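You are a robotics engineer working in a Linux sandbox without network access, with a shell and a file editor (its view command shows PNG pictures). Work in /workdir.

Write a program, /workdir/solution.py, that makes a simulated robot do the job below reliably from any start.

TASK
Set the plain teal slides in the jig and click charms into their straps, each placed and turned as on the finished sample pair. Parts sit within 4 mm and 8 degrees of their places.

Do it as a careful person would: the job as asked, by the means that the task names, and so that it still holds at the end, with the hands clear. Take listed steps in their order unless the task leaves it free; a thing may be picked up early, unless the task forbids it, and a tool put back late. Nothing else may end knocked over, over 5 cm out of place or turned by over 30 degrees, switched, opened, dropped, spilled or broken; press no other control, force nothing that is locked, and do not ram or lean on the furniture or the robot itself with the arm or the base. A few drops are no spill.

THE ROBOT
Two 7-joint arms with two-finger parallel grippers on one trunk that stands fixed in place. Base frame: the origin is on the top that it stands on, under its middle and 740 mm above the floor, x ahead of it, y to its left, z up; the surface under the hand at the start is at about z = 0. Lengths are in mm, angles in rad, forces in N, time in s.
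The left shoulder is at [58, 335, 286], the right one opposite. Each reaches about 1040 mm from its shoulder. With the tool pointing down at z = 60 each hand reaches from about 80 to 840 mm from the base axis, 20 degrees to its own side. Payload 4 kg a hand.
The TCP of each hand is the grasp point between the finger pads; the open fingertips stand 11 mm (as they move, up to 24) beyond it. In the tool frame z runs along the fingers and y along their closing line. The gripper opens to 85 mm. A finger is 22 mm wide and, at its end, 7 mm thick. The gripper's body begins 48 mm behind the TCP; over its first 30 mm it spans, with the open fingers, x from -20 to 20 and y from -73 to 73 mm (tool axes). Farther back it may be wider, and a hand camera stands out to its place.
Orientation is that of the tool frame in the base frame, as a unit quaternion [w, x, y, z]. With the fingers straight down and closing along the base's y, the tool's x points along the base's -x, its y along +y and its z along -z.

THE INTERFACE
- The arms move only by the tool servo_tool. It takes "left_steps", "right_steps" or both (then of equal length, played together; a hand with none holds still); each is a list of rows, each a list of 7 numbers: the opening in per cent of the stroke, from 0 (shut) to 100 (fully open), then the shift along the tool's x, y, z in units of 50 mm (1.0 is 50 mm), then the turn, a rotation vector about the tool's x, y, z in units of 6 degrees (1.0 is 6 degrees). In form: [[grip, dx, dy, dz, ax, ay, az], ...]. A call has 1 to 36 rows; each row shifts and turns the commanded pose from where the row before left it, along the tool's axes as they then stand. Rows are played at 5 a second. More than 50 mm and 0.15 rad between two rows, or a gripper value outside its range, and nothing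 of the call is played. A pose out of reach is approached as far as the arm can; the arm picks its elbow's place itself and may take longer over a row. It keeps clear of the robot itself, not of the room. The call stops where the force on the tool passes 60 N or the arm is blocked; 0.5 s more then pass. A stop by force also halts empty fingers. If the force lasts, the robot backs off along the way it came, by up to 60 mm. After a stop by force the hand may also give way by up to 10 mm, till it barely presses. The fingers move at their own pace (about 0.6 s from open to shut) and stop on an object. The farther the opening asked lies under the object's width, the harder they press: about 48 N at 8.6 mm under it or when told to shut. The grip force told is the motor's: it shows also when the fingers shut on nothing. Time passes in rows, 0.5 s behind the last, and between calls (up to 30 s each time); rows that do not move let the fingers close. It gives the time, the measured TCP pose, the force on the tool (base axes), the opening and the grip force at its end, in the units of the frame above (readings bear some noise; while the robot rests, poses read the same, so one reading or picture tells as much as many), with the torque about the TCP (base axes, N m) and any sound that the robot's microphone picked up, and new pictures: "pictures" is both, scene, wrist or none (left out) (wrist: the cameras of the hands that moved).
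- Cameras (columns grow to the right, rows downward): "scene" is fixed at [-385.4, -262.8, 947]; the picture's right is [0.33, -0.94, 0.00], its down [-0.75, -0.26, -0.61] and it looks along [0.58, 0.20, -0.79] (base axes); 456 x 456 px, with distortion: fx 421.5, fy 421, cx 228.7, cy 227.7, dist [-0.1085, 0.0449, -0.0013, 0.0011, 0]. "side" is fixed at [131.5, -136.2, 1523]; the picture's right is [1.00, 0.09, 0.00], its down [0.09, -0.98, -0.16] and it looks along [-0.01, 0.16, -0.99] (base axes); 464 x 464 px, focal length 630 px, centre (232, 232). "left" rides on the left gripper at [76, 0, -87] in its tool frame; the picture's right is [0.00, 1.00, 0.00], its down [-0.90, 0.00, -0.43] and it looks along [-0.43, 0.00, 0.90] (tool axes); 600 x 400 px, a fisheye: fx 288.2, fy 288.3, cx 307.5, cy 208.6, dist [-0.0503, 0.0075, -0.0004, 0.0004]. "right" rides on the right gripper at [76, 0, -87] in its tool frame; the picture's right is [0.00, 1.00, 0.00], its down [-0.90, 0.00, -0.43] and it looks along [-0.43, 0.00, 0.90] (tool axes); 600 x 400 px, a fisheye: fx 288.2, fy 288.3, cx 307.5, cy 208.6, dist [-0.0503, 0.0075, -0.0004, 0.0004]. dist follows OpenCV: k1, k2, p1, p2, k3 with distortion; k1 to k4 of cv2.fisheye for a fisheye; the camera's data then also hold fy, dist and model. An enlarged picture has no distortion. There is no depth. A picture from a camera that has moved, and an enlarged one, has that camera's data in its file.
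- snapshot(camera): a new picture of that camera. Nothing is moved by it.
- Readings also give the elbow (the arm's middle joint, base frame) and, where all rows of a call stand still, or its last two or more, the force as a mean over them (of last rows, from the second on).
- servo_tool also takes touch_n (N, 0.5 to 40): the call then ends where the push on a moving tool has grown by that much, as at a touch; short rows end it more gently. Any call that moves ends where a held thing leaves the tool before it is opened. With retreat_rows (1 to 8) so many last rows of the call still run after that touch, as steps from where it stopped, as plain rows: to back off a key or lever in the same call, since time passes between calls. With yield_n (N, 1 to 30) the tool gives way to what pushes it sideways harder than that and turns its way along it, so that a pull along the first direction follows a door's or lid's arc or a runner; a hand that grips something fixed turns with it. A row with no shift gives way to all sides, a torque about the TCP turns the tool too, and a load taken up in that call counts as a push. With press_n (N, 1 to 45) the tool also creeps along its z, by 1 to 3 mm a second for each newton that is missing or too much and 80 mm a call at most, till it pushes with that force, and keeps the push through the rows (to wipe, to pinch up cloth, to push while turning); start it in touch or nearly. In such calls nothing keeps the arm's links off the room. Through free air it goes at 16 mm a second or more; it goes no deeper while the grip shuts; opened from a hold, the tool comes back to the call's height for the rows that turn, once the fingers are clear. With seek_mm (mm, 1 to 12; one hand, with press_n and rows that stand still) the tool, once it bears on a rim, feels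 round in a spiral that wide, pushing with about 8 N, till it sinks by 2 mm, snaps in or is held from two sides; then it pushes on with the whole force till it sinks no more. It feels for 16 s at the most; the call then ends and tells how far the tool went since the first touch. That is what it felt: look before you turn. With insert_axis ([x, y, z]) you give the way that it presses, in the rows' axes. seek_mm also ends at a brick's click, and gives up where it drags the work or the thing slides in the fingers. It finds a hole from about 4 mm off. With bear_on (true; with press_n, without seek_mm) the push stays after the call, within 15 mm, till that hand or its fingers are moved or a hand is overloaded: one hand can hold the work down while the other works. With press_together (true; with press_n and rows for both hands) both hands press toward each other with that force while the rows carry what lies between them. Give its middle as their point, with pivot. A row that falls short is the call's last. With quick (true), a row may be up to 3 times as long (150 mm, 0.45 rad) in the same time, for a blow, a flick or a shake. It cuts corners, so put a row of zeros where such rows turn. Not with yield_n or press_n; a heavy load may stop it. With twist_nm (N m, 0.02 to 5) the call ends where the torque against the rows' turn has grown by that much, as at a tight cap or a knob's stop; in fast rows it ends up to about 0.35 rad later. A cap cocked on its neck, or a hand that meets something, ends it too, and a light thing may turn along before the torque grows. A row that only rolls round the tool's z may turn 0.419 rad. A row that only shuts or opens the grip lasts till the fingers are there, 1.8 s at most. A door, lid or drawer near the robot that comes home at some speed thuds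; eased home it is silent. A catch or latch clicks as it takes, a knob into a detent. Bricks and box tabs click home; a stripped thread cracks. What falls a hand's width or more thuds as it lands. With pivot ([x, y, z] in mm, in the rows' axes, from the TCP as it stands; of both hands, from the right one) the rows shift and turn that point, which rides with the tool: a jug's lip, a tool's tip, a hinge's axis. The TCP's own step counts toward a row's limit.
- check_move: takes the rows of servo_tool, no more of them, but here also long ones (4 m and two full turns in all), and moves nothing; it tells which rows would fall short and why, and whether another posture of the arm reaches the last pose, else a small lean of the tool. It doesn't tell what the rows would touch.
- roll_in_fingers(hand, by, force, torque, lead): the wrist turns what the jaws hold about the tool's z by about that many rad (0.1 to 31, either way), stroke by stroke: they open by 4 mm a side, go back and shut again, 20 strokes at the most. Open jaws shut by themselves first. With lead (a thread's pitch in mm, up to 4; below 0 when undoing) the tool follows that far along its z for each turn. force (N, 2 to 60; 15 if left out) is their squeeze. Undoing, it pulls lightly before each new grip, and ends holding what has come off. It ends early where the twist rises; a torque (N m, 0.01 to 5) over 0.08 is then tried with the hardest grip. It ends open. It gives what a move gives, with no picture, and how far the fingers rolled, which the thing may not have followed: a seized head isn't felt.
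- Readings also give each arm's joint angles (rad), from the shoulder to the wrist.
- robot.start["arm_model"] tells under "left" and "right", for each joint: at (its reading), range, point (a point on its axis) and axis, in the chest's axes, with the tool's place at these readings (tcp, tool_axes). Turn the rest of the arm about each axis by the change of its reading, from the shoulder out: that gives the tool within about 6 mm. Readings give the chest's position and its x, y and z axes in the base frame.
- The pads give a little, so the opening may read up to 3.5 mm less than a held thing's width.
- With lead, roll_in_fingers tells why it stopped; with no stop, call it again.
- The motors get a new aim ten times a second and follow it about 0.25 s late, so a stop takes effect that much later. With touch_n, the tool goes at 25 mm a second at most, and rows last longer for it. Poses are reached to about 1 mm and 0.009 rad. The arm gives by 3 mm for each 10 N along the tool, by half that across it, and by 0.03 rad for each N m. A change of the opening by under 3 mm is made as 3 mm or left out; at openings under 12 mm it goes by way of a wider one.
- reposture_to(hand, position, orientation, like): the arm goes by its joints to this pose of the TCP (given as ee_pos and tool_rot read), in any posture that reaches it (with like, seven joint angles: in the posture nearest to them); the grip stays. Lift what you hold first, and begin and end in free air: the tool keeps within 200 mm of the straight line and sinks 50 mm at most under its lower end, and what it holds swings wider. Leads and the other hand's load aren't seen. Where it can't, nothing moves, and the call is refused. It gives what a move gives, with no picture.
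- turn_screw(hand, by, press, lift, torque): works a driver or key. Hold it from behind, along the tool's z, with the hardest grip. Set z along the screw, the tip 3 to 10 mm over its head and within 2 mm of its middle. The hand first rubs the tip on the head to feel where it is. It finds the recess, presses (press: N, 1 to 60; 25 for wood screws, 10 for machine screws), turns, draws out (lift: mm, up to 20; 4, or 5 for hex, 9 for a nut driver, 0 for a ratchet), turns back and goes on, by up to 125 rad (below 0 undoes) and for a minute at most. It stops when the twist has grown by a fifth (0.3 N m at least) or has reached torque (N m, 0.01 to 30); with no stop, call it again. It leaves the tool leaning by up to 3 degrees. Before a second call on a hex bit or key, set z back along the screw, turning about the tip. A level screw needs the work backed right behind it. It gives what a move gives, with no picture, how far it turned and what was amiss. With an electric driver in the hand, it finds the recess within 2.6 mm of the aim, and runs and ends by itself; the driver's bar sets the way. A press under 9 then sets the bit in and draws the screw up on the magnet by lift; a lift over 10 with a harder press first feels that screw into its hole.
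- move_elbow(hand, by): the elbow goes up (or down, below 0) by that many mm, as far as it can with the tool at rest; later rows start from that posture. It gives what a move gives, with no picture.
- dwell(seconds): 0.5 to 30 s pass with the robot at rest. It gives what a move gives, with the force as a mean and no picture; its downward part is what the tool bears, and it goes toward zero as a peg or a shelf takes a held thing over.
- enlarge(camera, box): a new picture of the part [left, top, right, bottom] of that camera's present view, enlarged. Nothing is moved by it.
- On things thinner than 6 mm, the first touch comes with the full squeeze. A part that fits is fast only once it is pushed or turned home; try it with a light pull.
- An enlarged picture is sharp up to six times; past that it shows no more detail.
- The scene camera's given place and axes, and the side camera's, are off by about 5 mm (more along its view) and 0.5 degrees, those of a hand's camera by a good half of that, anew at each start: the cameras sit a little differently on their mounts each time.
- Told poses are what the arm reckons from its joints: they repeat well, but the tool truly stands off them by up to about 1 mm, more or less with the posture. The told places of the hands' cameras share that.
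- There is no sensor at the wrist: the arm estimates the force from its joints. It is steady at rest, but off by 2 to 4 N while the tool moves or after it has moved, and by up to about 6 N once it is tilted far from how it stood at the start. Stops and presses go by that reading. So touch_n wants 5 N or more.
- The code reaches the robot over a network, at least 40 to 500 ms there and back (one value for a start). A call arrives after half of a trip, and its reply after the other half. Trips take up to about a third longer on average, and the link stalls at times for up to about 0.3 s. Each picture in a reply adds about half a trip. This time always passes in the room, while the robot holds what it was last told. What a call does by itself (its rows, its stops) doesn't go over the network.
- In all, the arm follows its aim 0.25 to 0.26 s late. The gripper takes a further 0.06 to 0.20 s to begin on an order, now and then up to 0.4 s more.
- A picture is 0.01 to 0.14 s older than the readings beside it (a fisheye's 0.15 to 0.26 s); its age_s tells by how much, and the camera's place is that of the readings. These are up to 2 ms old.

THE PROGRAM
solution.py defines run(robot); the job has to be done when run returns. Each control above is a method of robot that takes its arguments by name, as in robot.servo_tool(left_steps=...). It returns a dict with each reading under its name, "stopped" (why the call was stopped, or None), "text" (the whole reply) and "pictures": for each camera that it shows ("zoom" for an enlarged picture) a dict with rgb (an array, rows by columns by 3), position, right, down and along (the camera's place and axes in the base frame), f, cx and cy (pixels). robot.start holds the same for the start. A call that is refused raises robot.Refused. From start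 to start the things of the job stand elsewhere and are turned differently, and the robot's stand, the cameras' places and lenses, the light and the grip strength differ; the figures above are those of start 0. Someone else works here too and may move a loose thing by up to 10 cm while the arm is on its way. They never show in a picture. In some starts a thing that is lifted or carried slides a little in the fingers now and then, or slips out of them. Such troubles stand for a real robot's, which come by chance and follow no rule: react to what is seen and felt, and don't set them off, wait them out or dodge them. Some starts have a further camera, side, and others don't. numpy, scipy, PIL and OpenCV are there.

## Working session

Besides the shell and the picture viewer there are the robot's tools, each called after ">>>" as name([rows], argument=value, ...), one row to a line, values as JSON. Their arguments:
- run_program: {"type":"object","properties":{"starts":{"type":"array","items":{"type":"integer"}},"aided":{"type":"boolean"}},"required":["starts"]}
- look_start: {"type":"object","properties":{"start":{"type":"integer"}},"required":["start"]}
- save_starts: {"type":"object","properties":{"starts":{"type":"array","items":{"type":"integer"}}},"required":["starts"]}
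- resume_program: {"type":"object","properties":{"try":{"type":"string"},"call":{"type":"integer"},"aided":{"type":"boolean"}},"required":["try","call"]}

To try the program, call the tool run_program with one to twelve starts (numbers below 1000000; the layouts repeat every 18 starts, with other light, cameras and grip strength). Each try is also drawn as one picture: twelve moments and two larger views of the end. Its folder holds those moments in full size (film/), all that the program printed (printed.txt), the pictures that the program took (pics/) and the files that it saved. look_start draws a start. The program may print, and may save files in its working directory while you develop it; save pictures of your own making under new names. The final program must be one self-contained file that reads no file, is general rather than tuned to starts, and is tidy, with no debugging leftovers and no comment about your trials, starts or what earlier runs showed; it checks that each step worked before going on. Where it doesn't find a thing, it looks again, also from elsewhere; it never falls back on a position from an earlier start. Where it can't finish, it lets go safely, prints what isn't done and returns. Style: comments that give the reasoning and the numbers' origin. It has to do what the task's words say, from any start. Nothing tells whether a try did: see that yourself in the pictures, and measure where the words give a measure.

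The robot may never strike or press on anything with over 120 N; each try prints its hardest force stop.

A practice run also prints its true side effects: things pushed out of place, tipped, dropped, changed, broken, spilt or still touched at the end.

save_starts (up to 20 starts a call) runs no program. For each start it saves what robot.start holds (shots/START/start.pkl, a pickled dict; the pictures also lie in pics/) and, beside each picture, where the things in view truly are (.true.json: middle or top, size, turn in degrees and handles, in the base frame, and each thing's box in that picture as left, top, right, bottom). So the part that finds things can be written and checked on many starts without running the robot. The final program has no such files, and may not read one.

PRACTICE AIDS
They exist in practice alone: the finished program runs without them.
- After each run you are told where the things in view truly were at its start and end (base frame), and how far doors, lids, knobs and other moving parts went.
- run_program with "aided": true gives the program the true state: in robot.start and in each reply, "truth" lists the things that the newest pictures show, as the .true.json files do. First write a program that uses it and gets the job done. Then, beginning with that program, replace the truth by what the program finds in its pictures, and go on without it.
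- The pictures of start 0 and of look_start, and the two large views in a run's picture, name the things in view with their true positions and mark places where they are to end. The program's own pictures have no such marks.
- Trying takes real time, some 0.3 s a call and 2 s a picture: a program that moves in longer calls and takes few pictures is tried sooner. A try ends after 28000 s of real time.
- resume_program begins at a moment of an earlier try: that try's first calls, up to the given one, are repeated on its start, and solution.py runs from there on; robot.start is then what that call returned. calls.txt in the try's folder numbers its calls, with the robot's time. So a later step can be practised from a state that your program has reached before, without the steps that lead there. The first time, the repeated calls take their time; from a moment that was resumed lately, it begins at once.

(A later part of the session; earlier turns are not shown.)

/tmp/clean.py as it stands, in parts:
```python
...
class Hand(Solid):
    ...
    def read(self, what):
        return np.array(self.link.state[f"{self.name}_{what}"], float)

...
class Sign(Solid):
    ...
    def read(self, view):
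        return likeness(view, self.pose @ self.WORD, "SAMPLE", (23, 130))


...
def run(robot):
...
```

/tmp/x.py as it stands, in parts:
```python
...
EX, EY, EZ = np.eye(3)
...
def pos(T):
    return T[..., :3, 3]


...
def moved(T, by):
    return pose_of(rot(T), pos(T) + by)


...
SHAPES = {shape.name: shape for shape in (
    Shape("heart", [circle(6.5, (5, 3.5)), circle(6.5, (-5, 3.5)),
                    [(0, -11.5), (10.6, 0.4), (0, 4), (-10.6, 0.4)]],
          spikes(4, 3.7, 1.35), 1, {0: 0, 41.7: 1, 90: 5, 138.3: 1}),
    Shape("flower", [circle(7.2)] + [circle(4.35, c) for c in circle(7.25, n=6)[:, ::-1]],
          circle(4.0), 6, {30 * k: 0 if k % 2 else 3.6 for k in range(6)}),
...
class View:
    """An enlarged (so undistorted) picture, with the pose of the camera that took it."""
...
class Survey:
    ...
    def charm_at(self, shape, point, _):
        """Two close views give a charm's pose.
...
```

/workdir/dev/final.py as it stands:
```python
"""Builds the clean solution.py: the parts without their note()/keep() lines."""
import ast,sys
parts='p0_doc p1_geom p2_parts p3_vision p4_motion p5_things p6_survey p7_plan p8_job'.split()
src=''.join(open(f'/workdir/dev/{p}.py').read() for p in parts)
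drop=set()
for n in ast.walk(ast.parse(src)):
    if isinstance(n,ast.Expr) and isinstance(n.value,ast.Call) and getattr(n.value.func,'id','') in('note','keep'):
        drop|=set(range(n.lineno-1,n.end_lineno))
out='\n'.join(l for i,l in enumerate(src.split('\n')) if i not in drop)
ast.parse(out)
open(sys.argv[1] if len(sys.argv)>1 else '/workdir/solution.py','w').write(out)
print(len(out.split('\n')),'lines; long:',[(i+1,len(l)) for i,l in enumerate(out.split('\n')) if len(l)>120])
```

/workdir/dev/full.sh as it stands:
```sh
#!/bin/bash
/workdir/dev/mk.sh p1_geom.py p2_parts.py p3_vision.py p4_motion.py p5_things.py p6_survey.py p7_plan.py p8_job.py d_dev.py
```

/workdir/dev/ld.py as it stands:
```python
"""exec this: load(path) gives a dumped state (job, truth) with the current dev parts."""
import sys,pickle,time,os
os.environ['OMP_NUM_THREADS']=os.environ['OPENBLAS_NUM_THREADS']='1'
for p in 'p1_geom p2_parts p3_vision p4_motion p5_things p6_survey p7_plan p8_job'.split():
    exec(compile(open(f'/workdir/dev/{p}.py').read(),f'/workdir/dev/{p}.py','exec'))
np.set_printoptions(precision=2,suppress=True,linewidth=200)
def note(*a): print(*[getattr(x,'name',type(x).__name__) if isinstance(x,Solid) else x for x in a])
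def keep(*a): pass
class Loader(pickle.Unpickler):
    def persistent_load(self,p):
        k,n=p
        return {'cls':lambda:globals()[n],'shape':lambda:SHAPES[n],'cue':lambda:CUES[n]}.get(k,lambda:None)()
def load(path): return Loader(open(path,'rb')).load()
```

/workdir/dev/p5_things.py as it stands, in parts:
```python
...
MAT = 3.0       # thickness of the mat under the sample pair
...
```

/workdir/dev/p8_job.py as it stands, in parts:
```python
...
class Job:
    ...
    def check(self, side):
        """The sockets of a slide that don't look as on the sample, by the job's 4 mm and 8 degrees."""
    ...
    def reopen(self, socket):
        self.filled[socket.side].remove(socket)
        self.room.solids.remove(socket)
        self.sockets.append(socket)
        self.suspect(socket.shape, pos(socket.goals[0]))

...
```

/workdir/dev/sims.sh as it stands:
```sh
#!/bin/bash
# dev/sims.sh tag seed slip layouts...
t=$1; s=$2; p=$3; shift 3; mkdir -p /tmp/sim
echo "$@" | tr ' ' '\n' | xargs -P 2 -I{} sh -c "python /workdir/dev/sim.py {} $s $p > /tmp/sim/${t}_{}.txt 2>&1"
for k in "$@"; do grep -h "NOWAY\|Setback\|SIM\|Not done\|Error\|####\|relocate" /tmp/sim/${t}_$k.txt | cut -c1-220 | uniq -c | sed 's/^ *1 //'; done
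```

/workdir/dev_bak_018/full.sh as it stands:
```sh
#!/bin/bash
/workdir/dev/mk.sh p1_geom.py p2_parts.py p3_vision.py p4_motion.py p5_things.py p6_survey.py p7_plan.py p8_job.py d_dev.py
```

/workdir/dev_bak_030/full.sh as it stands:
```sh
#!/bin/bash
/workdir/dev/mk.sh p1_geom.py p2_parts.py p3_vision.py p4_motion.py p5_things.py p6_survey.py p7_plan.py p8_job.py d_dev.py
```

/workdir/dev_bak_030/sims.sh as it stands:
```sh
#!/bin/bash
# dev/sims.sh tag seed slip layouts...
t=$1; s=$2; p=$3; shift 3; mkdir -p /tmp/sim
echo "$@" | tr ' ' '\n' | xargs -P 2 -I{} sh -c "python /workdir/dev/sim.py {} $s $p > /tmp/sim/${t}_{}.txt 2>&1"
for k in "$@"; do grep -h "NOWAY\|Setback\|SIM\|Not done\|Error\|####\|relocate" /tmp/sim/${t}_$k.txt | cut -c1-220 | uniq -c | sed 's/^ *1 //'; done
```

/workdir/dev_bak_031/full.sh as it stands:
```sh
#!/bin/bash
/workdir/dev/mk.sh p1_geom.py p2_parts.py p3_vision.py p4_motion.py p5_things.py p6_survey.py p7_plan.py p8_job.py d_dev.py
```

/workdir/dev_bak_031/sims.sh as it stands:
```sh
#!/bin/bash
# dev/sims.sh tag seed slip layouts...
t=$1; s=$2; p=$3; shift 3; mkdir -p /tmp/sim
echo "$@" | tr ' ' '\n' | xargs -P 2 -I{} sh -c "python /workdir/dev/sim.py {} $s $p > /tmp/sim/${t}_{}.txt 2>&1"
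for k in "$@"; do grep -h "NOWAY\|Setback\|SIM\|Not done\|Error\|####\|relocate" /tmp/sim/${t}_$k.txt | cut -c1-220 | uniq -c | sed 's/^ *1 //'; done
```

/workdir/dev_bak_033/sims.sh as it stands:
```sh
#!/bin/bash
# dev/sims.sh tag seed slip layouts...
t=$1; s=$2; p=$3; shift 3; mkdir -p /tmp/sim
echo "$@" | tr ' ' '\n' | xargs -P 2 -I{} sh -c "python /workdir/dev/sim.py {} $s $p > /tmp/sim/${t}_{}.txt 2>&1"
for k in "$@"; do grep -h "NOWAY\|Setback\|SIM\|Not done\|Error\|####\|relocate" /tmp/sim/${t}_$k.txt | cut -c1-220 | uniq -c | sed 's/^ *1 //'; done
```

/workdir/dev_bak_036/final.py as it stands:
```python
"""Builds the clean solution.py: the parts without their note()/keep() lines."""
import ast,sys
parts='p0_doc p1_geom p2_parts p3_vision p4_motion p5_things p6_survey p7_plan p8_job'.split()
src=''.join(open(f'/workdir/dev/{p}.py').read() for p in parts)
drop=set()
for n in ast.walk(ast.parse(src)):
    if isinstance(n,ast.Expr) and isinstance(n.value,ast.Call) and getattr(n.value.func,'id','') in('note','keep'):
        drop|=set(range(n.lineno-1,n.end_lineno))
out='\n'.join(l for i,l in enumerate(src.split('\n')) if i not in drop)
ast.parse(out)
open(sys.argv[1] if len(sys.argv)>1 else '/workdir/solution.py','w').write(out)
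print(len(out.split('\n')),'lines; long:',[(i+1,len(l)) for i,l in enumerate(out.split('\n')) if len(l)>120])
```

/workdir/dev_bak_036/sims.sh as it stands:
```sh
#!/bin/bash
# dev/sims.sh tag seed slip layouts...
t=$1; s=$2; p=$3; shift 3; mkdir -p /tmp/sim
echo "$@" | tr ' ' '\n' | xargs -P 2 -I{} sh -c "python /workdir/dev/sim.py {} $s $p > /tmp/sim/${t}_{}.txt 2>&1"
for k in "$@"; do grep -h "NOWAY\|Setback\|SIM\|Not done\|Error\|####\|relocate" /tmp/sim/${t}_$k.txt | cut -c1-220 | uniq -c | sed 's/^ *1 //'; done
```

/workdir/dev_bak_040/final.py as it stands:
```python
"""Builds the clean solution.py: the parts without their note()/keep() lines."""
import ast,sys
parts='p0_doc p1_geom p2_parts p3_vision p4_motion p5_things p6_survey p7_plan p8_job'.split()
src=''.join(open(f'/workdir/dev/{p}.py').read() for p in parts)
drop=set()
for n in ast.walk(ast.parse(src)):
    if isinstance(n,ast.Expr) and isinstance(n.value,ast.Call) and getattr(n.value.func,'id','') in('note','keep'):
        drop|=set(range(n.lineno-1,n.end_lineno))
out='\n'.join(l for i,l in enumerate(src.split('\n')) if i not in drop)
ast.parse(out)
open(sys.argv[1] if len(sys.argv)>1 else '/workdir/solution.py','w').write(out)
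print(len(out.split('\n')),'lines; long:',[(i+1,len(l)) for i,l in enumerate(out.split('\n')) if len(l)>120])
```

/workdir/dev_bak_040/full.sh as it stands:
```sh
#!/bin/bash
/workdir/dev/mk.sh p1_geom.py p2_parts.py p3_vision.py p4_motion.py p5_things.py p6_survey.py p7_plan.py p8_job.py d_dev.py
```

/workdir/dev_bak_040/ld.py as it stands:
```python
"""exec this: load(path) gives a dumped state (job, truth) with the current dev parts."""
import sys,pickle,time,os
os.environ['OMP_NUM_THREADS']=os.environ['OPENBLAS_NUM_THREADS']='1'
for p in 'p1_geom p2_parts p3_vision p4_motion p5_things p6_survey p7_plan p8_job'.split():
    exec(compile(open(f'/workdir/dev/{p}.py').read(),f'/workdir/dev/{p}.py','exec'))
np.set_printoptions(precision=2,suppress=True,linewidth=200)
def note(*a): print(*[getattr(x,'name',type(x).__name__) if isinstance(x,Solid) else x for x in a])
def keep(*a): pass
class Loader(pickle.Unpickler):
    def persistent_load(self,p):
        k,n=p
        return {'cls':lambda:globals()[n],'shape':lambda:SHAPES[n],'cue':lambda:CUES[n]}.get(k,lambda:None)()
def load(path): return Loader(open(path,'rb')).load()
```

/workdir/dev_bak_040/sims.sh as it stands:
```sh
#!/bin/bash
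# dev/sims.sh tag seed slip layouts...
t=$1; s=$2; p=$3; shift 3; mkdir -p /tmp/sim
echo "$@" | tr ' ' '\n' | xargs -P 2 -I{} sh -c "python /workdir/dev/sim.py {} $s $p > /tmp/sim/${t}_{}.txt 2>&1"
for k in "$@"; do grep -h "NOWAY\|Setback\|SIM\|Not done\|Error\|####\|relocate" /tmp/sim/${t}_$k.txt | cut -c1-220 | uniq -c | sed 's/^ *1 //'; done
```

```bash
cd /workdir; cat dev/sim.py; cat dev/sim3.py | head -60; ls runs | tail -30; ls runs/041_start112
```

```text
"""python dev/sim.py layout [seed] [slip]: the job's planning against a kinematic stand-in, with the truth for vision."""
import sys,pickle,time,os,traceback
os.environ['OMP_NUM_THREADS']=os.environ['OPENBLAS_NUM_THREADS']='1'
for p in 'p1_geom p2_parts p3_vision p4_motion p5_things p6_survey p7_plan p8_job'.split():
    exec(compile(open(f'/workdir/dev/{p}.py').read(),f'/workdir/dev/{p}.py','exec'))
from scipy.spatial import ConvexHull
np.set_printoptions(precision=2,suppress=True,linewidth=200)
TRUTH=pickle.load(open('/workdir/data/truth.pkl','rb'))
QUIET=False
def note(*a):
    if not QUIET: print('%4d %5.0f'%(SIM.calls,SIM.clock),*[getattr(x,'name',type(x).__name__) if isinstance(x,Solid) else x for x in [round(float(y),2) if isinstance(y,float) else y for y in a]],flush=True)
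def keep(*a): pass
@lru_cache(None)
def rests(name):
    sh=SHAPES[name]; P=np.vstack([sh.skin]+[at_height(sh.rim,z) for z in(0,HEAD)]); h=ConvexHull(P); com=np.r_[sh.rim.mean(0),3.9]; out=[]
    for eq,tri in zip(h.equations,h.simplices):
        n=eq[:3]; foot=com-n*(n@com+eq[3]); A=np.vstack([P[tri].T,np.ones(3)]); w=np.linalg.lstsq(A,np.r_[foot,1],rcond=None)[0]
        if w.min()>-0.02 and not any(n@m>0.995 for m,_ in out): out.append((n,-eq[3]))
    return out
def rest_pose(name,xy,rng,tilt=None,yaw=None,mid=None):
    R_=rests(name); sh=SHAPES[name]; opts=[]
    for n,d in R_:
        R=turn(np.cross(n,-EZ)+1e-9*EX,np.arccos(np.clip(-n[2],-1,1)))
        c=rng.random()*(60 if tilt is None else 1)+(d*4 if tilt is None else abs(deg(np.arccos(np.clip(R[2,2],-1,1)))-tilt)+3*abs(d+R[2,2]*0.85-mid))
        opts.append((c,R,d))
    _,R,d=min(opts,key=lambda o:o[0])
    a=rng.uniform(0,6.28) if yaw is None or np.hypot(R[0,0],R[1,0])<0.3 else rad(yaw)-np.arctan2(R[1,0],R[0,0])
    return pose_of(turn(EZ,a)@R,(*xy,d))
class Sim:
    class Refused(Exception): pass
    def __init__(s,k,seed=0,slip=0):
        s.start=pickle.load(open(f'/workdir/shots/{k}/start.pkl','rb')); s.rng=np.random.default_rng(seed); s.slip=slip; st=s.start
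        chest=pose_of(Rotation.from_matrix(np.transpose(st["chest axes"])).as_matrix(),st["chest position"])
        s.arm={h:Arm(st['arm_model'][h],chest) for h in('left','right')}
        for h in s.arm: s.arm[h].low,s.arm[h].high=np.transpose(st['arm_model'][h]['range'])
        pass; s.q={h:np.array(st[f'{h}_joint angles']) for h in s.arm}
        s.aim={h:s.tool(h) for h in s.arm}; s.gap={h:85. for h in s.arm}; s.width={h:0 for h in s.arm}; s.clock=0; s.calls=0; s.t={}
        T=TRUTH[k]; by=lambda w:[t for t in T if w in t['name']]
        J=(np.array(by('charm rack')[0]['centre'])-(5,-205,7)) if by('charm rack') else np.array(by('finished left')[0]['centre'])-(265,53,38) if by('finished left') else np.array(by('sample sign')[0]['centre'])-(274,-220,46)
        s.J=J; P=pose_of(p=J); s.things={'jig':[Jig(P)],'rack':[Rack(P@shift(5,-205,0))],'sign':[Sign(P@flat_pose(270,-220,0,0))],'slide':[]}
        s.things['rack'][0].taken=norm(Rack.HOLES[:,None,:2]-[(50,25),(100,-25)]).min(1)<1
        for side,w in((1,'left'),(-1,'right')):
            t=by(f'plain teal {w}')[0]; a=Slide(flat_pose(*t['centre'][:2],0,rad(t['yaw']+90)),side); pass
            b=Slide(P@shift(265,53*side,0),side); b.finished=True; s.things['slide']+=[a,b]
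        pool=[]
        for kk in range(18):
            bb=lambda w:[t for t in TRUTH[kk] if w in t['name']]
            JJ=(np.array(bb('charm rack')[0]['centre'])-(5,-205,7)) if bb('charm rack') else np.array(bb('finished left')[0]['centre'])-(265,53,38)
            pool+=[np.array(t['centre'][:2])-JJ[:2] for n in SHAPES for t in bb(n) if t['centre'][2]<30]
        placed=[]
        for n in SHAPES:
            s.things[n]=[]
            for t in by(n):
                if os.environ.get('MIX') and t['centre'][2]<30:
                    while True:
                        xy=pool[s.rng.integers(len(pool))]+J[:2]+s.rng.normal(size=2)*12
                        P3=np.r_[xy,5.][None]
                        if min(norm(xy-c) for c in((0,0),(58,335),(58,-335)))>88 and xy[0]>0 and all(norm(xy-o)>30 for o in placed) and min(b.distance_to(P3)[0] for k_ in('jig','rack','sign','slide') for b in s.things[k_])>13: break
                    placed.append(xy); t=dict(t,centre=[*xy,min(t['centre'][2],9.5)])
                for i in range(200):
                    p=rest_pose(n,t['centre'][:2],s.rng,t['tilt'] if i<100 else None,t['yaw'] if seed==0 and i==0 else None,t['centre'][2])
                    if t['tilt']<8 and t['centre'][2]>12: p=moved(p,EZ*(14-p[2,3]))
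                    if t['tilt']<8 or min(b.distance_to(carry(p,SHAPES[n].skin)).min() for b in(s.things['jig'][0],s.things['rack'][0]))>-1.5: break
                s.things[n].append(Charm(SHAPES[n],p))
        s.start.update(s.reply())
    def tool(s,h): return s.arm[h].forward(s.q[h][None])[0][0]
    def reply(s,text='',stopped=None):
        s.calls+=1; r=dict(text=text,stopped=stopped,clock=s.clock)
        if s.clock>4000: raise RuntimeError('time')
        for h in s.arm:
            T=s.tool(h); r.update({f'{h}_ee_pos':pos(T),f'{h}_tool_rot':np.roll(Rotation.from_matrix(rot(T)).as_quat(),1),f'{h}_joint angles':s.q[h].copy(),f'{h}_finger_gap':s.gap[h],f'{h}_force':np.zeros(3),f'{h}_gripper_force':48*(s.width[h]>0)})
        return r
    def spend(s,what,t): s.clock+=t; s.t[what]=s.t.get(what,0)+t
    def snapshot(s,camera): return dict(pictures=pickle.load(open('/workdir/shots/%d/start.pkl'%K,'rb'))['pictures'],text='')
    def check_move(s,**k): s.spend('check',.3); return s.reply()
    def servo_tool(s,touch_n=None,press_n=None,**k):
        (h,rows),=[(n[:-6],np.array(v)) for n,v in k.items() if n.endswith('_steps')]; a=s.arm[h]; s.spend('servo',.8)
        assert len(rows)<=36 and norm(rows[:,1:4]).max()<=1.0001 and rad(6)*norm(rows[:,4:]).max()<=0.1501,rows
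        hand=next(x for x in JOB.hands if x.name==h)
        for r in rows:
            s.aim[h]=s.aim[h]@pose_of(from_rotvec(rad(6)*r[4:]),50*r[1:4]); q=s.q[h]
            for _ in range(3): q=np.clip(a.settle(q[None],s.aim[h][None],2)[0][0],a.low,a.high)
            s.spend('servo',max(.2,np.abs(q-s.q[h]).max()/1.0)); s.q[h]=q
            if r[0]*.85>s.width[h]+1: s.width[h]=0
            s.gap[h]=max(r[0]*.85,s.width[h])
            if hand.load and s.width[h] and norm(r[1:4])>.3 and s.rng.random()<s.slip:
                hand.load.drop=pos(s.aim[h]).copy(); s.width[h]=0; s.gap[h]=r[0]*.85; s.aim[h]=s.tool(h); note('SLIP')
                return s.reply(stopped=f'stopped in row 3 ({h} hand): the held thing left the tool')
        if norm(pos(s.tool(h))-pos(s.aim[h]))>3: s.aim[h]=s.tool(h); note('SIM: fell short',h,s.q[h])
        return s.reply('heard: snap' if press_n and press_n>25 else '')
    def move_elbow(s,hand,by):
        a,q,T=s.arm[hand],s.q[hand],s.tool(hand)[None]; z=lambda q:a.joints(q[None])[0,1,2]; z0=z(q)
        for _ in range(300):
            _,ax,pt=a.forward(q[None]); Jm=np.concatenate([np.cross(ax,pos(T)[:,None]-pt)/300,ax],2)[0]; n=np.linalg.svd(Jm.T)[2][-1]*.03
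            c=[a.settle((q+sg*n)[None],T,2)[0][0] for sg in(1,-1)]; c=max(c,key=lambda c:z(c)*np.sign(by))
            if (z(c)-z(q))*np.sign(by)<0.01 or abs(z(c)-z0)>abs(by) or np.minimum(c-a.low,a.high-c).min()<0.02: break
            q=c
        s.spend('elbow',1+np.abs(q-s.q[hand]).max()/.4); s.q[hand]=q; return s.reply()
    def reposture_to(s,hand,position,orientation,like):
        T=pose_of(Rotation.from_quat(np.roll(orientation,-1)).as_matrix(),position); q=s.arm[hand].settle(np.array([like]),T[None],8)[0][0]
        s.spend('reposture',1+np.abs(q-s.q[hand]).max()/.33); s.q[hand]=q; s.aim[hand]=T; return s.reply()
# ---- truth for vision
class Blind:
    def __init__(s,eye,point,radius): s.eye,s.point,s.radius=eye,point,radius
    def hsv(s,P):
        ok=(norm(P-s.point)<s.radius)&~((P[...,1]<SIM.J[1]-440)&(P[...,0]>SIM.J[0]-130)); return 0*ok,0*ok,1.*ok
Hand.look=lambda self,point,radius:(SIM.spend('look',.4),Blind(pos(self.pose@self.mount),point,radius))[1]
Hand.calibrate=lambda self:True
def _find(self,name,confirm,near):
    c=[t for t in SIM.things[name] if t not in self.room.solids]
    if not c: raise Missing(name)
    t=min(c,key=lambda t:norm(pos(t.pose)-near))
    if name in SHAPES: self.look(pos(t.pose),32,225,2)
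    else:
        r=max(140,norm(np.array(CUES[name].size))/2+25); self.look(pos(t.pose),r,2.2*r)
    if name in('jig','rack'): self.bases.append(t)
    return self.room.add(t)
Survey.find=_find
def _read(self,sample):
    self.look(carry(sample.pose,HOLES).mean(0),46,200,2); names={1:'flower fish heart star',-1:'fish heart star flower'}[sample.side].split()
    for n,h in zip(names,HOLES): self.room.add(Charm(SHAPES[n],sample.pose@flat_pose(*(h+MAT*EZ),-np.pi/2)))
    return [(SHAPES[n],flat_pose(*h,-np.pi/2)) for n,h in zip(names,HOLES)]
Survey.read_sample=_read
Job.refit=lambda self,*a,**k:True
Job.find_tilt=lambda *a:None
Job.check=lambda self,side:(self.survey.look(carry(self.slides[side].pose,HOLES).mean(0),46,200,2),[])[1]
def fit_pose(edges,views,pose,*a,**k): return pose,1.0
_take=Job.take
def take(self,hold,thing,*a,**k):
    so=hold.hand.set_opening
    def set_opening(o):
        if o<hold.width-1: SIM.width[hold.hand.name]=hold.width if thing in self.charms else 48
        so(o)
    hold.hand.set_opening=set_opening
    try: return _take(self,hold,thing,*a,**k)
    finally: del hold.hand.set_opening
Job.take=take
_forget=Job.forget
def forget(self,thing):
    held=thing in self.charms; _forget(self,thing); T=thing.pose
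    if held and (hasattr(thing,'drop') or T[2,3]<40):
        for i in range(100):
            p=rest_pose(thing.shape.name,T[:2,3]+SIM.rng.normal(size=2)*(3+i/2+10*hasattr(thing,'drop')),SIM.rng); sk=carry(p,thing.skin)
            if self.room.distance(sk,self.hands).min()>0: break
            if hasattr(thing,'drop') and self.room.distance(sk,(*self.hands,self.rack)).min()>0 and self.rack.distance_to(sk).max()<0.1: p=moved(p,14*EZ); break
        thing.pose=p
    elif not held and T[2,3]>12: thing.pose=flat_pose(*T[:2,3],0,yaw_of(T))
    thing.__dict__.pop('drop',0)
Job.forget=forget
_init=Job.__init__
def init(self,robot):
    global JOB; JOB=self; _init(self,robot)
Job.__init__=init
_leg=Hand.leg
def leg(self,goal):
    r=_leg(self,goal)
    if r is None:
        posture=self.arm.posture(goal[None],self.q[4]/2)[0][0]
        SIM.fails=getattr(SIM,'fails',0)+1
        print('NOWAY',self.name,'q',self.q,'to',posture,pos(self.aim).round(),pos(goal).round(),'clear',self.clearance(np.array([self.aim,goal])),self.arm_clearance(np.array([self.q,posture])))
        for path in islice(self.routes(goal,posture),8):
            qs=self.arm.follow(self.q,path); n=len(self.foresee(path)); why='limit'
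            if n<len(qs)-1:
                b=self.arm.links(qs[n+1][None])[0]; d=[((s.distance_to(b[:,:3],200.)-b[:,3]).min().round(),type(s).__name__,pos(getattr(s,'pose',np.eye(4))).round()) for s in self.room.solids if s not in(self,*self.stand,self.load)]
                why=min(d,key=lambda x:x[0]),self.arm_clearance(qs[n+1][None])
            print('    ',n,len(path),round(pos(path)[:,2].max()),qs[n],why)
        if SIM.fails>int(os.environ.get('MAXFAIL',12)): raise RuntimeError('too many')
    return r
Hand.leg=leg
_travel=Hand.travel
def travel(self,goal):
    try: return _travel(self,goal)
    except Trouble as t:
        if "can't reach" in str(t): q,sl=self.arm.posture(goal[None]); print('SIM unreachable',self.name,pos(goal),goal[:3,2],q[0],sl,self.arm_clearance(q),[h.parked for h in JOB.hands])
        raise
Hand.travel=travel
def play(k,seed=0,slip=0):
    global SIM,K; K=k; SIM=Sim(k,seed,slip); t=time.process_time()
    try: run(SIM)
    except Exception: traceback.print_exc(file=sys.stdout)
    print("### left:",[(c.name,pos(c.pose).round(),c.pose[:3,2].round(1)) for c in JOB.charms]) if JOB.charms else 0
    print(f'#### layout {k} seed {seed}: clock {SIM.clock:.0f} calls {SIM.calls} cpu {time.process_time()-t:.0f}',{a:round(b) for a,b in SIM.t.items()},flush=True)
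if __name__=='__main__':
    play(int(sys.argv[1]),int(sys.argv[2]) if len(sys.argv)>2 else 0,float(sys.argv[3]) if len(sys.argv)>3 else 0)
"""tip_out and take-out on both slides, bare and with charms."""
import sys
src=open('/workdir/dev/sim.py').read().split("if __name__")[0]; exec(src)
def attempt(label,f,*a):
    t,c=SIM.clock,time.process_time()
    try: f(*a); print('##',label,'ok',round(SIM.clock-t),'s, cpu',round(time.process_time()-c))
    except Trouble as e: print('##',label,'FAILED',e); JOB.recover()
def work(self):
    self.look_round(); sides=sorted(self.slides,key=lambda s:norm(pos(self.slides[s].pose)-pos(self.jig.pose)))
    for s in sides: self.persist(self.seat,s)
    for rnd in range(2):
        for s in sides:
            attempt(f'tip {s} {rnd}',self.tip_out,self.slides[s]); print('   spot',self.last_seen); self.last_seen=None; self.persist(self.seat,s)
            def out(sl):
                h=self.slide_hold(sl); self.pick_up(h,sl); self.set_down(h.hand); print('   put',pos(sl.pose))
            attempt(f'out {s} {rnd}',out,self.slides[s]); attempt(f'seat {s} {rnd}',self.seat,s)
        for k in self.sockets[:]:
            if rnd==0 and k.shape.name!='fish':
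                self.sockets.remove(k); self.room.solids.append(k); self.filled[k.side].append(k)
    return []
Job.work=work
play(int(sys.argv[1]))
036_start75
036_start76
037_start100
037_start101
037_start102
037_start103
037_start104
037_start105
037_start106
037_start107
037_start108
037_start109
037_start110
037_start111
039_start102
040_start102
041_start112
041_start113
041_start114
041_start115
041_start116
041_start117
041_start118
041_start119
041_start120
041_start121
041_start122
041_start138
042_start122
043_start122
calls.txt
film
film.png
pics
printed.txt
solution.py
state_219_recover.pkl
state_234_recover.pkl
views.pkl
```

```bash
cd /workdir; cat > dev/lint.py <<'EOF'
"""Undefined globals, unused definitions, unknown attributes and call arity in the clean build."""
import ast,builtins,symtable,sys,subprocess,re,inspect
subprocess.run(['python','/workdir/dev/final.py','/tmp/clean.py'])
src=open('/tmp/clean.py').read(); tree=ast.parse(src); ns={}; exec(compile(src,'/tmp/clean.py','exec'),ns)
def walk(t):
    for s in t.get_symbols():
        if s.is_global() and s.is_referenced() and s.get_name() not in ns and not hasattr(builtins,s.get_name()): print('undefined',s.get_name(),'in',t.get_name())
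    for c in t.get_children(): walk(c)
walk(symtable.symtable(src,'x','exec'))
import numpy as np,cv2
defined={n.name for n in ast.walk(tree) if isinstance(n,(ast.FunctionDef,ast.ClassDef))}|{n.attr for n in ast.walk(tree) if isinstance(n,ast.Attribute) and isinstance(n.ctx,ast.Store)}|{n.id for n in ast.walk(tree) if isinstance(n,ast.Name) and isinstance(n.ctx,ast.Store)}
known=set().union(*map(dir,(np,np.ndarray,np.linalg,np.random,np.random.default_rng(),cv2,list,dict,set,str,re,ns['Rotation'],ns['Hold'],ns['Cue'],ns['matches'])))
for n in ast.walk(tree):
    if isinstance(n,ast.Attribute) and n.attr not in defined|known: print('attr?',n.attr,n.lineno)
used=[n.id for n in ast.walk(tree) if isinstance(n,ast.Name) and isinstance(n.ctx,ast.Load)]+[n.attr for n in ast.walk(tree) if isinstance(n,ast.Attribute) and isinstance(n.ctx,ast.Load)]
imports={a.asname or a.name for n in ast.walk(tree) if isinstance(n,(ast.Import,ast.ImportFrom)) for a in n.names}
print('unused',sorted(d for d in defined|imports if d not in used and not d.startswith('__')))
defs={}
for c in [tree]+[n for n in ast.walk(tree) if isinstance(n,ast.ClassDef)]:
    for f in c.body:
        if isinstance(f,ast.FunctionDef): defs.setdefault(c.name if f.name=='__init__' else f.name,[]).append((f,c is not tree and not any(getattr(d,'id','')=='staticmethod' for d in f.decorator_list),getattr(c,'name','')))
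for n in ast.walk(tree):
    if isinstance(n,ast.Call):
        name=getattr(n.func,'attr',getattr(n.func,'id',None))
        if name in defs and not any(isinstance(a,ast.Starred) for a in n.args):
            bad=[]
            for f,meth,cls in defs[name]:
                a=[x.arg for x in f.args.args][meth:]; need=len(a)-len(f.args.defaults); given=len(n.args)+sum(k.arg in a for k in n.keywords)
                if given<need or (len(n.args)>len(a) and not f.args.vararg): bad.append(cls)
            if bad: print('arity',name,n.lineno,bad,'of',[d[2] for d in defs[name]])
print(len(src.split('\n')),'lines')
EOF
python dev/lint.py
```

```text
2425 lines; long: []
undefined c in top
undefined k in top
undefined shape in top
undefined cue in top
attr? Refused 805
unused ['_']
arity eye 32 ['View'] of ['View']
arity eye 51 ['View'] of ['View']
arity eye 46 ['View'] of ['View']
arity take 650 ['Job'] of ['Job']
arity distance 652 ['Outline', 'Shape', 'Solid', 'Rod', 'Hand', 'Slide', 'Jig', 'Sign'] of ['Outline', 'Shape', 'Solid', 'Rod', 'Room', 'Hand', 'Slide', 'Jig', 'Sign']
arity look 1404 ['Hand'] of ['Hand', 'Survey']
arity eye 1592 ['View'] of ['View']
arity clearance 1788 ['Hand'] of ['Room', 'Hand']
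arity look 2095 ['Hand'] of ['Hand', 'Survey']
arity look 2193 ['Survey'] of ['Hand', 'Survey']
arity distance 2222 ['Outline', 'Shape', 'Solid', 'Rod', 'Hand', 'Slide', 'Jig', 'Sign'] of ['Outline', 'Shape', 'Solid', 'Rod', 'Room', 'Hand', 'Slide', 'Jig', 'Sign']
arity eye 48 ['View'] of ['View']
arity eye 428 ['View'] of ['View']
arity eye 498 ['View'] of ['View']
arity eye 832 ['View'] of ['View']
arity eye 1474 ['View'] of ['View']
arity eye 1484 ['View'] of ['View']
arity look 1539 ['Hand'] of ['Hand', 'Survey']
arity distance 2223 ['Outline', 'Shape', 'Solid', 'Rod', 'Hand', 'Slide', 'Jig', 'Sign'] of ['Outline', 'Shape', 'Solid', 'Rod', 'Room', 'Hand', 'Slide', 'Jig', 'Sign']
arity eye 617 ['View'] of ['View']
arity eye 1088 ['View'] of ['View']
arity distance 1527 ['Outline', 'Shape', 'Solid', 'Rod', 'Hand', 'Slide', 'Jig', 'Sign'] of ['Outline', 'Shape', 'Solid', 'Rod', 'Room', 'Hand', 'Slide', 'Jig', 'Sign']
arity look 1567 ['Hand'] of ['Hand', 'Survey']
arity distance 1759 ['Outline', 'Shape', 'Solid', 'Rod', 'Hand', 'Slide', 'Jig', 'Sign'] of ['Outline', 'Shape', 'Solid', 'Rod', 'Room', 'Hand', 'Slide', 'Jig', 'Sign']
arity look 2022 ['Survey'] of ['Hand', 'Survey']
arity look 2024 ['Survey'] of ['Hand', 'Survey']
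arity eye 713 ['View'] of ['View']
arity look 1114 ['Survey'] of ['Hand', 'Survey']
arity distance 1531 ['Outline', 'Shape', 'Solid', 'Rod', 'Hand', 'Slide', 'Jig', 'Sign'] of ['Outline', 'Shape', 'Solid', 'Rod', 'Room', 'Hand', 'Slide', 'Jig', 'Sign']
arity clearance 1690 ['Hand'] of ['Room', 'Hand']
arity distance 1901 ['Outline', 'Shape', 'Solid', 'Rod', 'Hand', 'Slide', 'Jig', 'Sign'] of ['Outline', 'Shape', 'Solid', 'Rod', 'Room', 'Hand', 'Slide', 'Jig', 'Sign']
arity distance 1923 ['Outline', 'Shape', 'Solid', 'Rod', 'Hand', 'Slide', 'Jig', 'Sign'] of ['Outline', 'Shape', 'Solid', 'Rod', 'Room', 'Hand', 'Slide', 'Jig', 'Sign']
arity distance 1102 ['Outline', 'Shape', 'Solid', 'Rod', 'Hand', 'Slide', 'Jig', 'Sign'] of ['Outline', 'Shape', 'Solid', 'Rod', 'Room', 'Hand', 'Slide', 'Jig', 'Sign']
arity distance 1414 ['Outline', 'Shape', 'Solid', 'Rod', 'Hand', 'Slide', 'Jig', 'Sign'] of ['Outline', 'Shape', 'Solid', 'Rod', 'Room', 'Hand', 'Slide', 'Jig', 'Sign']
arity eye 1498 ['View'] of ['View']
arity clearance 1719 ['Hand'] of ['Room', 'Hand']
arity distance 1998 ['Outline', 'Shape', 'Solid', 'Rod', 'Hand', 'Slide', 'Jig', 'Sign'] of ['Outline', 'Shape', 'Solid', 'Rod', 'Room', 'Hand', 'Slide', 'Jig', 'Sign']
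arity edges 1486 ['Shape', 'Slide'] of ['Shape', 'Slide', 'Jig', 'Rack']
2425 lines
```

```bash
cd /workdir; sed -n 1,80p runs/041_start112/printed.txt | cut -c1-200
```

```text
   8    11 calibrate [-0.8 -1.8 -2. ] 1.0
   9    11 calibrate [-1.7  0.5 -6.4] 1.0
  13    18 inspect left [330.   0.   0.] 400
  16    21 inspect left [312.  48.   9.] 196
  16    21 flat [309.8  43.7  -0. ] -0.0 [0.97, 0.55, 0.26, 0.25]
  19    26 inspect left [340. 236.  30.] 141
  19    26 flat [341.5 247.5  -0. ] 3.5 [0.76, 0.37, 0.28, 0.24]
  19    26 flat [341.5 247.6  -0. ] 3.3 [0.79, 0.35, 0.29, 0.27]
  19    26 refit right slide [ 0. -0. -0.] [-0. -0.  0.] 0.78 272 [ 1.4 -2.4]
  19    26 slide -1 False [341.5 247.6  -0. ] 3.27 [-0.   0.  57.3]
  22    31 inspect left [572. 100.  30.] 141
  22    31 flat [577.7  97.   -0. ] -0.2 [0.56, 0.37, 0.35, 0.34]
  22    31 slide 1 True [577.7  97.   -0. ] -0.22 [-0.  -0.  57.3]
  25    34 inspect left [576. -12.  30.] 141
  25    34 flat [575.2  -8.2   0. ] 0.6 [0.49, 0.38, 0.38, 0.25]
  25    34 slide -1 True [575.2  -8.2   0. ] 0.64 [-0.   0.  57.3]
  28    37 inspect left [400   0   0] 200
  31    43 inspect left [110   0   0] 200
  34    49 inspect left [508. 400.  30.] 141
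  34    49 flat [460.8 411.5  -0. ] -31.6 [0.78, 0.34, 0.24, 0.23]
  34    49 flat [460.8 411.5  -0. ] -31.6 [0.78, 0.36, 0.23, 0.23]
  34    49 refit left slide [ 0.  0. -0.] [ 0. -0. -0.] 0.79 272 [ 1.4 -2.4]
  34    49 slide 1 False [460.8 411.6  -0. ] -31.6 [-0.  -0.  57.3]
  37    57 inspect left [ 316. -156.   14.] 164
  37    57 flat [ 314.7 -160.9   -0. ] 180.0 [0.89, 0.89, 0.16, 0.12]
  42    68 inspect right [ 580. -176.   68.] 140
  42    68 sign [ 580. -172.    0.] 0.0 0.7273151
  48    76 strap [88.5 85.  89.8 89.6] flower charm fish charm heart charm star charm
  48    76 sample [('flower', 149.6), ('fish', -90.1), ('heart', -90.4), ('star', -90.0)] 0.01
  54    84 strap [97.2 91.4 96.  94.3] fish charm heart charm star charm flower charm
  54    84 sample [('fish', -90.2), ('heart', -90.0), ('star', -162.0), ('flower', 150.0)] 0.04
  60    93 charm heart [ 476. -204.   10.] 0.97 [ 479.  -200.7    6.9] [-0.3 -0.7  0.7]
  66   102 charm heart [180. 204.  10.] 0.94 [183.3 203.8   9.8] [-1.   0.2 -0. ]
  72   113 charm flower [ 514. -120.   12.] 0.7 [ 511.7 -118.2    8.2] [ 0. -0.  1.]
  78   124 charm flower [ 332. -304.   12.] 0.9 [ 333.4 -301.     8.1] [0. 0. 1.]
  84   132 charm star [ 462. -114.   10.] 0.98 [ 462.  -111.     8.1] [ 0. -0.  1.]
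  92   147 charm star [  34. -164.   10.] 0.98 [  35.9 -162.9    8.1] [-0. -0.  1.]
 102   166 charm fish [ 396. -284.   10.] 0.95 [ 395.5 -291.     7.2] [0. 1. 0.]
 108   175 charm fish [444. -28.  10.] 0.89 [443.6 -31.5   7.1] [ 0.3  1.  -0. ]
 108   175 take right slide right -0.15 lean 0.0 width 78.0
 112   183 refit right slide [ 0.9  0.4 -1.1] [ 0.9 -1.6  0.3] 0.93 225 [0 0]
 116   192 shut 0.46 50.0 24.0
 120   197 refit right slide [-0.   0.4  1.8] [0.1 1.7 0.1] 0.83 210 [0 0]
 122   202 seat short 4.08
 127   209 inspect right [307.7  -9.3  37. ] 135
 127   209 refit right slide [ 0.5 -0.9 -0. ] [ 0.  -0.  -0.9] 0.82 269 [0 0]
 127   209 refit Jig [ 0.2  1.5 -0. ] [0.  0.  0.1] 0.94 522 [0 0]
 127   209 misfit right slide [ 0.2 -2.3  0. ] -0.94 abs [308.3 -10.2   9. ] [310.   45.2  -0. ]
 127   209 take right slide right -0.04 lean 0.0 width 78.0
 131   214 refit right slide [ 1.4 -0.4 -1.4] [ 0.8 -1.7  0.9] 0.95 225 [0 0]
 135   224 shut 0.21 48.0 11.2
 141   232 inspect right [308.   -7.8  37. ] 135
 141   232 refit right slide [-0.  -0.3 -0. ] [-0.   0.   0.4] 0.86 269 [0 0]
 141   232 refit Jig [-0.3 -0.5 -0. ] [ 0. -0. -0.] 0.91 512 [0 0]
 141   232 misfit right slide [0.3 0.2 0. ] 0.45 abs [308.   -8.1   9. ] [309.7  44.7  -0. ]
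 141   232 take left slide left -0.21 lean 0.0 width 78.0
 147   244 refit left slide [ 0.7 -1.3 -1.6] [-1.6 -0.8 -0.2] 0.93 220 [0 0]
 151   253 shut 0.93 49.2 16.0
 155   259 refit left slide [-1.2 -1.5  2.8] [-0.6  1.8 -0.1] 0.81 222 [0 0]
 157   264 seat short 4.35
 162   271 inspect left [307.7  97.7  37. ] 135
 162   271 refit left slide [ 1.7  2.  -0. ] [-0.  -0.   0.1] 0.88 271 [0 0]
 162   271 refit Jig [ 0.4 -0.8 -0. ] [ 0. -0. -0.] 0.96 364 [0 0]
 162   271 misfit left slide [1.3 2.8 0. ] 0.13 abs [309.4  99.7   9. ] [310.1  43.9  -0. ]
 162   271 take left slide right -0.08 lean 0.0 width 78.0
 168   283 refit left slide [ 0.8 -0.4 -0.5] [ 0.1 -1.2  0.5] 0.96 209 [0 0]
 172   292 shut 0.77 49.2 16.7
 178   300 inspect right [308.1  96.9  37. ] 135
 178   300 refit left slide [ 0.4  0.4 -0. ] [-0.   0.   0.1] 0.88 268 [0 0]
 178   300 refit Jig [ 0.1  0.8 -0. ] [-0.   0.   0.1] 0.8 407 [0 0]
 178   300 misfit left slide [ 0.4 -0.4  0. ] 0.02 abs [308.6  97.3   9. ] [310.3  44.8  -0. ]
 178   300 ===== the heart charm on the left slide
 178   300 plan: direct to left slide
 178   300 take heart charm right 0.46 lean 0.0 width 23.0
 182   307 refit heart charm [0.3 0.  0. ] [-0.2 -0.4 -0.1] 1.0 173 [0 0]
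 185   314 shut 0.25 22.4 41.9
 189   321 refit heart charm [-0.1  0.   0.2] [-0.3  0.7 -0.1] 0.89 150 [0 0]
 190   321 refit left slide [1.5 0.7 0. ] [ 0.  -0.  -0.3] 1.0 104 [0 0]
 192   326 insert short 8.05 [1.1 1.4 2.3] [0. 0. 0.]
 195   331 insert short 8.43 [0.2 2.  2.6] [2.4 0.  0. ]
```

```bash
cd /workdir; cat > /tmp/t9.py <<'EOF'
exec(open('/workdir/dev/ld.py').read())
import glob
run='/workdir/runs/041_start112'
S=load(sorted(glob.glob(run+'/state_*'))[0]); job=S['job']
V=pickle.load(open(run+'/views.pkl','rb'))
def mk(d):
    v=View.__new__(View); v.rgb=cv2.imdecode(d['rgb'],1).astype(np.float32); v.f=d['f']; v.centre=d['c']; v.pose=d['cam']; return v
def at(*calls): return [mk(d) for d in V if d['call'] in calls and d['e'] is None]
print([ (d['call']) for d in V if d['e'] is None])
print(job.filled, [s.name for s in job.sockets], [c.name for c in job.charms])
sv=job.survey
# charm_at with a Socket in the room
heart=[c for c in job.charms if c.shape.name=='heart']
for c in heart: job.room.solids.remove(c)
sv.look=lambda *a,**k: at(63,66)
try: print(pos(sv.charm_at(SHAPES['heart'],np.array([180.,204,10]),0).pose))
except Trouble as t: print('T',t)
try: print(pos(sv.charm_at(SHAPES['heart'],np.array([180.,204,10]),0).pose))
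except Trouble as t: print('T (expected, known)',t)
# check() on the sample standing in for the slide
for side,calls in ((1,(45,48)),(-1,(51,54))):
    sv.look=lambda *a,calls=calls,**k: at(*calls)
    keepf=list(job.filled[side]); job.filled[side][:]=keepf+[s for s in job.sockets if s.side==side]
    job.slides[side].pose=moved(job.samples[side].pose,MAT*EZ)
    print('faults',[s.name for s in job.check(side)])
    job.slides[side].pose=moved(job.samples[side].pose,MAT*EZ+6*EX)
    print('faults',[s.name for s in job.check(side)])
    job.filled[side][:]=keepf
s=[k for side in job.filled for k in job.filled[side]][0]
job.reopen(s); print(job.hideouts, job.popped, job.link.snaps)
EOF
python /tmp/t9.py 2>&1 | cut -c1-220
```

```text
[13, 16, 19, 22, 25, 28, 31, 34, 37, 42, 45, 48, 51, 54, 57, 60, 63, 66, 69, 72, 75, 78, 81, 84, 89, 92, 99, 102, 105, 108, 112, 120, 127, 131, 141, 147, 155, 162, 168, 178, 182, 189, 190, 201, 212, 228, 231, 234]
{1: [<__main__.Socket object at 0x7f25e6711550>], -1: []} ['the heart charm on the right slide', 'the flower charm on the left slide', 'the flower charm on the right slide', 'the star charm on the left slide', 'the star 
charm heart [180. 204.  10.] 0.93 [183.3  203.83   9.84] [-0.98  0.18 -0.  ]
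[183.3  203.83   9.84]
charm heart [180. 204.  10.] 0.0
T (expected, known) no heart there
strap [88.75 87.14 89.14 91.17] flower charm fish charm heart charm star charm
check heart [[3.94 0.28]]
check flower [[4.18 0.3 ]]
check star [[3.94 0.37]]
check fish [[4.16 0.16]]
faults ['the flower charm on the left slide', 'the fish charm on the left slide']
strap [ 0.   86.59 89.18 90.85] heart charm fish charm heart charm star charm
strap [ 0.   86.59 89.18 90.85] heart charm fish charm heart charm star charm
strap [ 0.   86.59 89.18 90.85] heart charm fish charm heart charm star charm
check heart [[9.86 0.29]]
check flower []
check star [[9.91 0.36]]
check fish [[10.1   0.31]]
faults ['the heart charm on the left slide', 'the flower charm on the left slide', 'the star charm on the left slide', 'the fish charm on the left slide']
strap [97.89 92.11 96.3  93.83] fish charm heart charm star charm flower charm
check heart [[1.37 0.66]]
check flower [[1.4  0.61]]
check star [[1.68 0.59]]
check fish [[1.77 0.66]]
faults []
strap [97.45 91.4  96.59 93.58] fish charm heart charm star charm flower charm
check heart [[7.36 0.68]]
check flower [[7.34 0.59]]
check star [[7.68 0.59]]
check fish [[7.75 0.69]]
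faults ['the heart charm on the right slide', 'the flower charm on the right slide', 'the star charm on the right slide', 'the fish charm on the right slide']
{<__main__.Shape object at 0x7f25fa9e6900>: [(1, <bound method Job.take_out of <__main__.Job object at 0x7f25e6710440>>), (1, <bound method Job.tip_out of <__main__.Job object at 0x7f25e6710440>>), (-1, <bound method Job
```

```bash
cd /workdir; MIX=1 dev/sims.sh m7 7 0.02 0 1 5 12 14 2 2>&1 | tail -40
```

```text
NOWAY left q [ 0.77  0.46  0.17  2.14  1.07 -0.44  2.59] to [ 0.    0.25  0.    0.6  -0.    1.8   2.  ] [447. -75. 180.] [547. 329. 628.] clear [16. 16.] [16.   19.82]
 288   544 plan: relocate
#### layout 0 seed 7: clock 679 calls 359 cpu 23 {'check': 27, 'servo': 586, 'elbow': 34, 'look': 32}
 127   232 plan: relocate
 285   517 plan: relocate
#### layout 1 seed 7: clock 664 calls 362 cpu 22 {'check': 27, 'servo': 574, 'look': 33, 'elbow': 30}
 309   606 plan: relocate
#### layout 5 seed 7: clock 757 calls 385 cpu 18 {'check': 29, 'servo': 657, 'look': 32, 'elbow': 39}
 292   568 plan: relocate
NOWAY right q [ 0.56  0.54  0.17  2.22  1.2  -0.61  2.73] to [ 0.    0.25  0.    0.6  -0.    1.8   2.  ] [444.  11. 134.] [ 546. -329.  628.] clear [16. 16.] [16.   19.66]
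#### layout 12 seed 7: clock 730 calls 373 cpu 26 {'check': 28, 'servo': 630, 'look': 32, 'elbow': 40}
#### layout 14 seed 7: clock 678 calls 342 cpu 22 {'check': 25, 'servo': 581, 'elbow': 32, 'reposture': 10, 'look': 30}
#### layout 2 seed 7: clock 620 calls 335 cpu 22 {'check': 26, 'servo': 556, 'look': 30, 'elbow': 9}
```

```bash
cd /workdir; cp -r dev dev_bak_044; dev/full.sh; wc -l solution.py
```

```text
2511 solution.py
```

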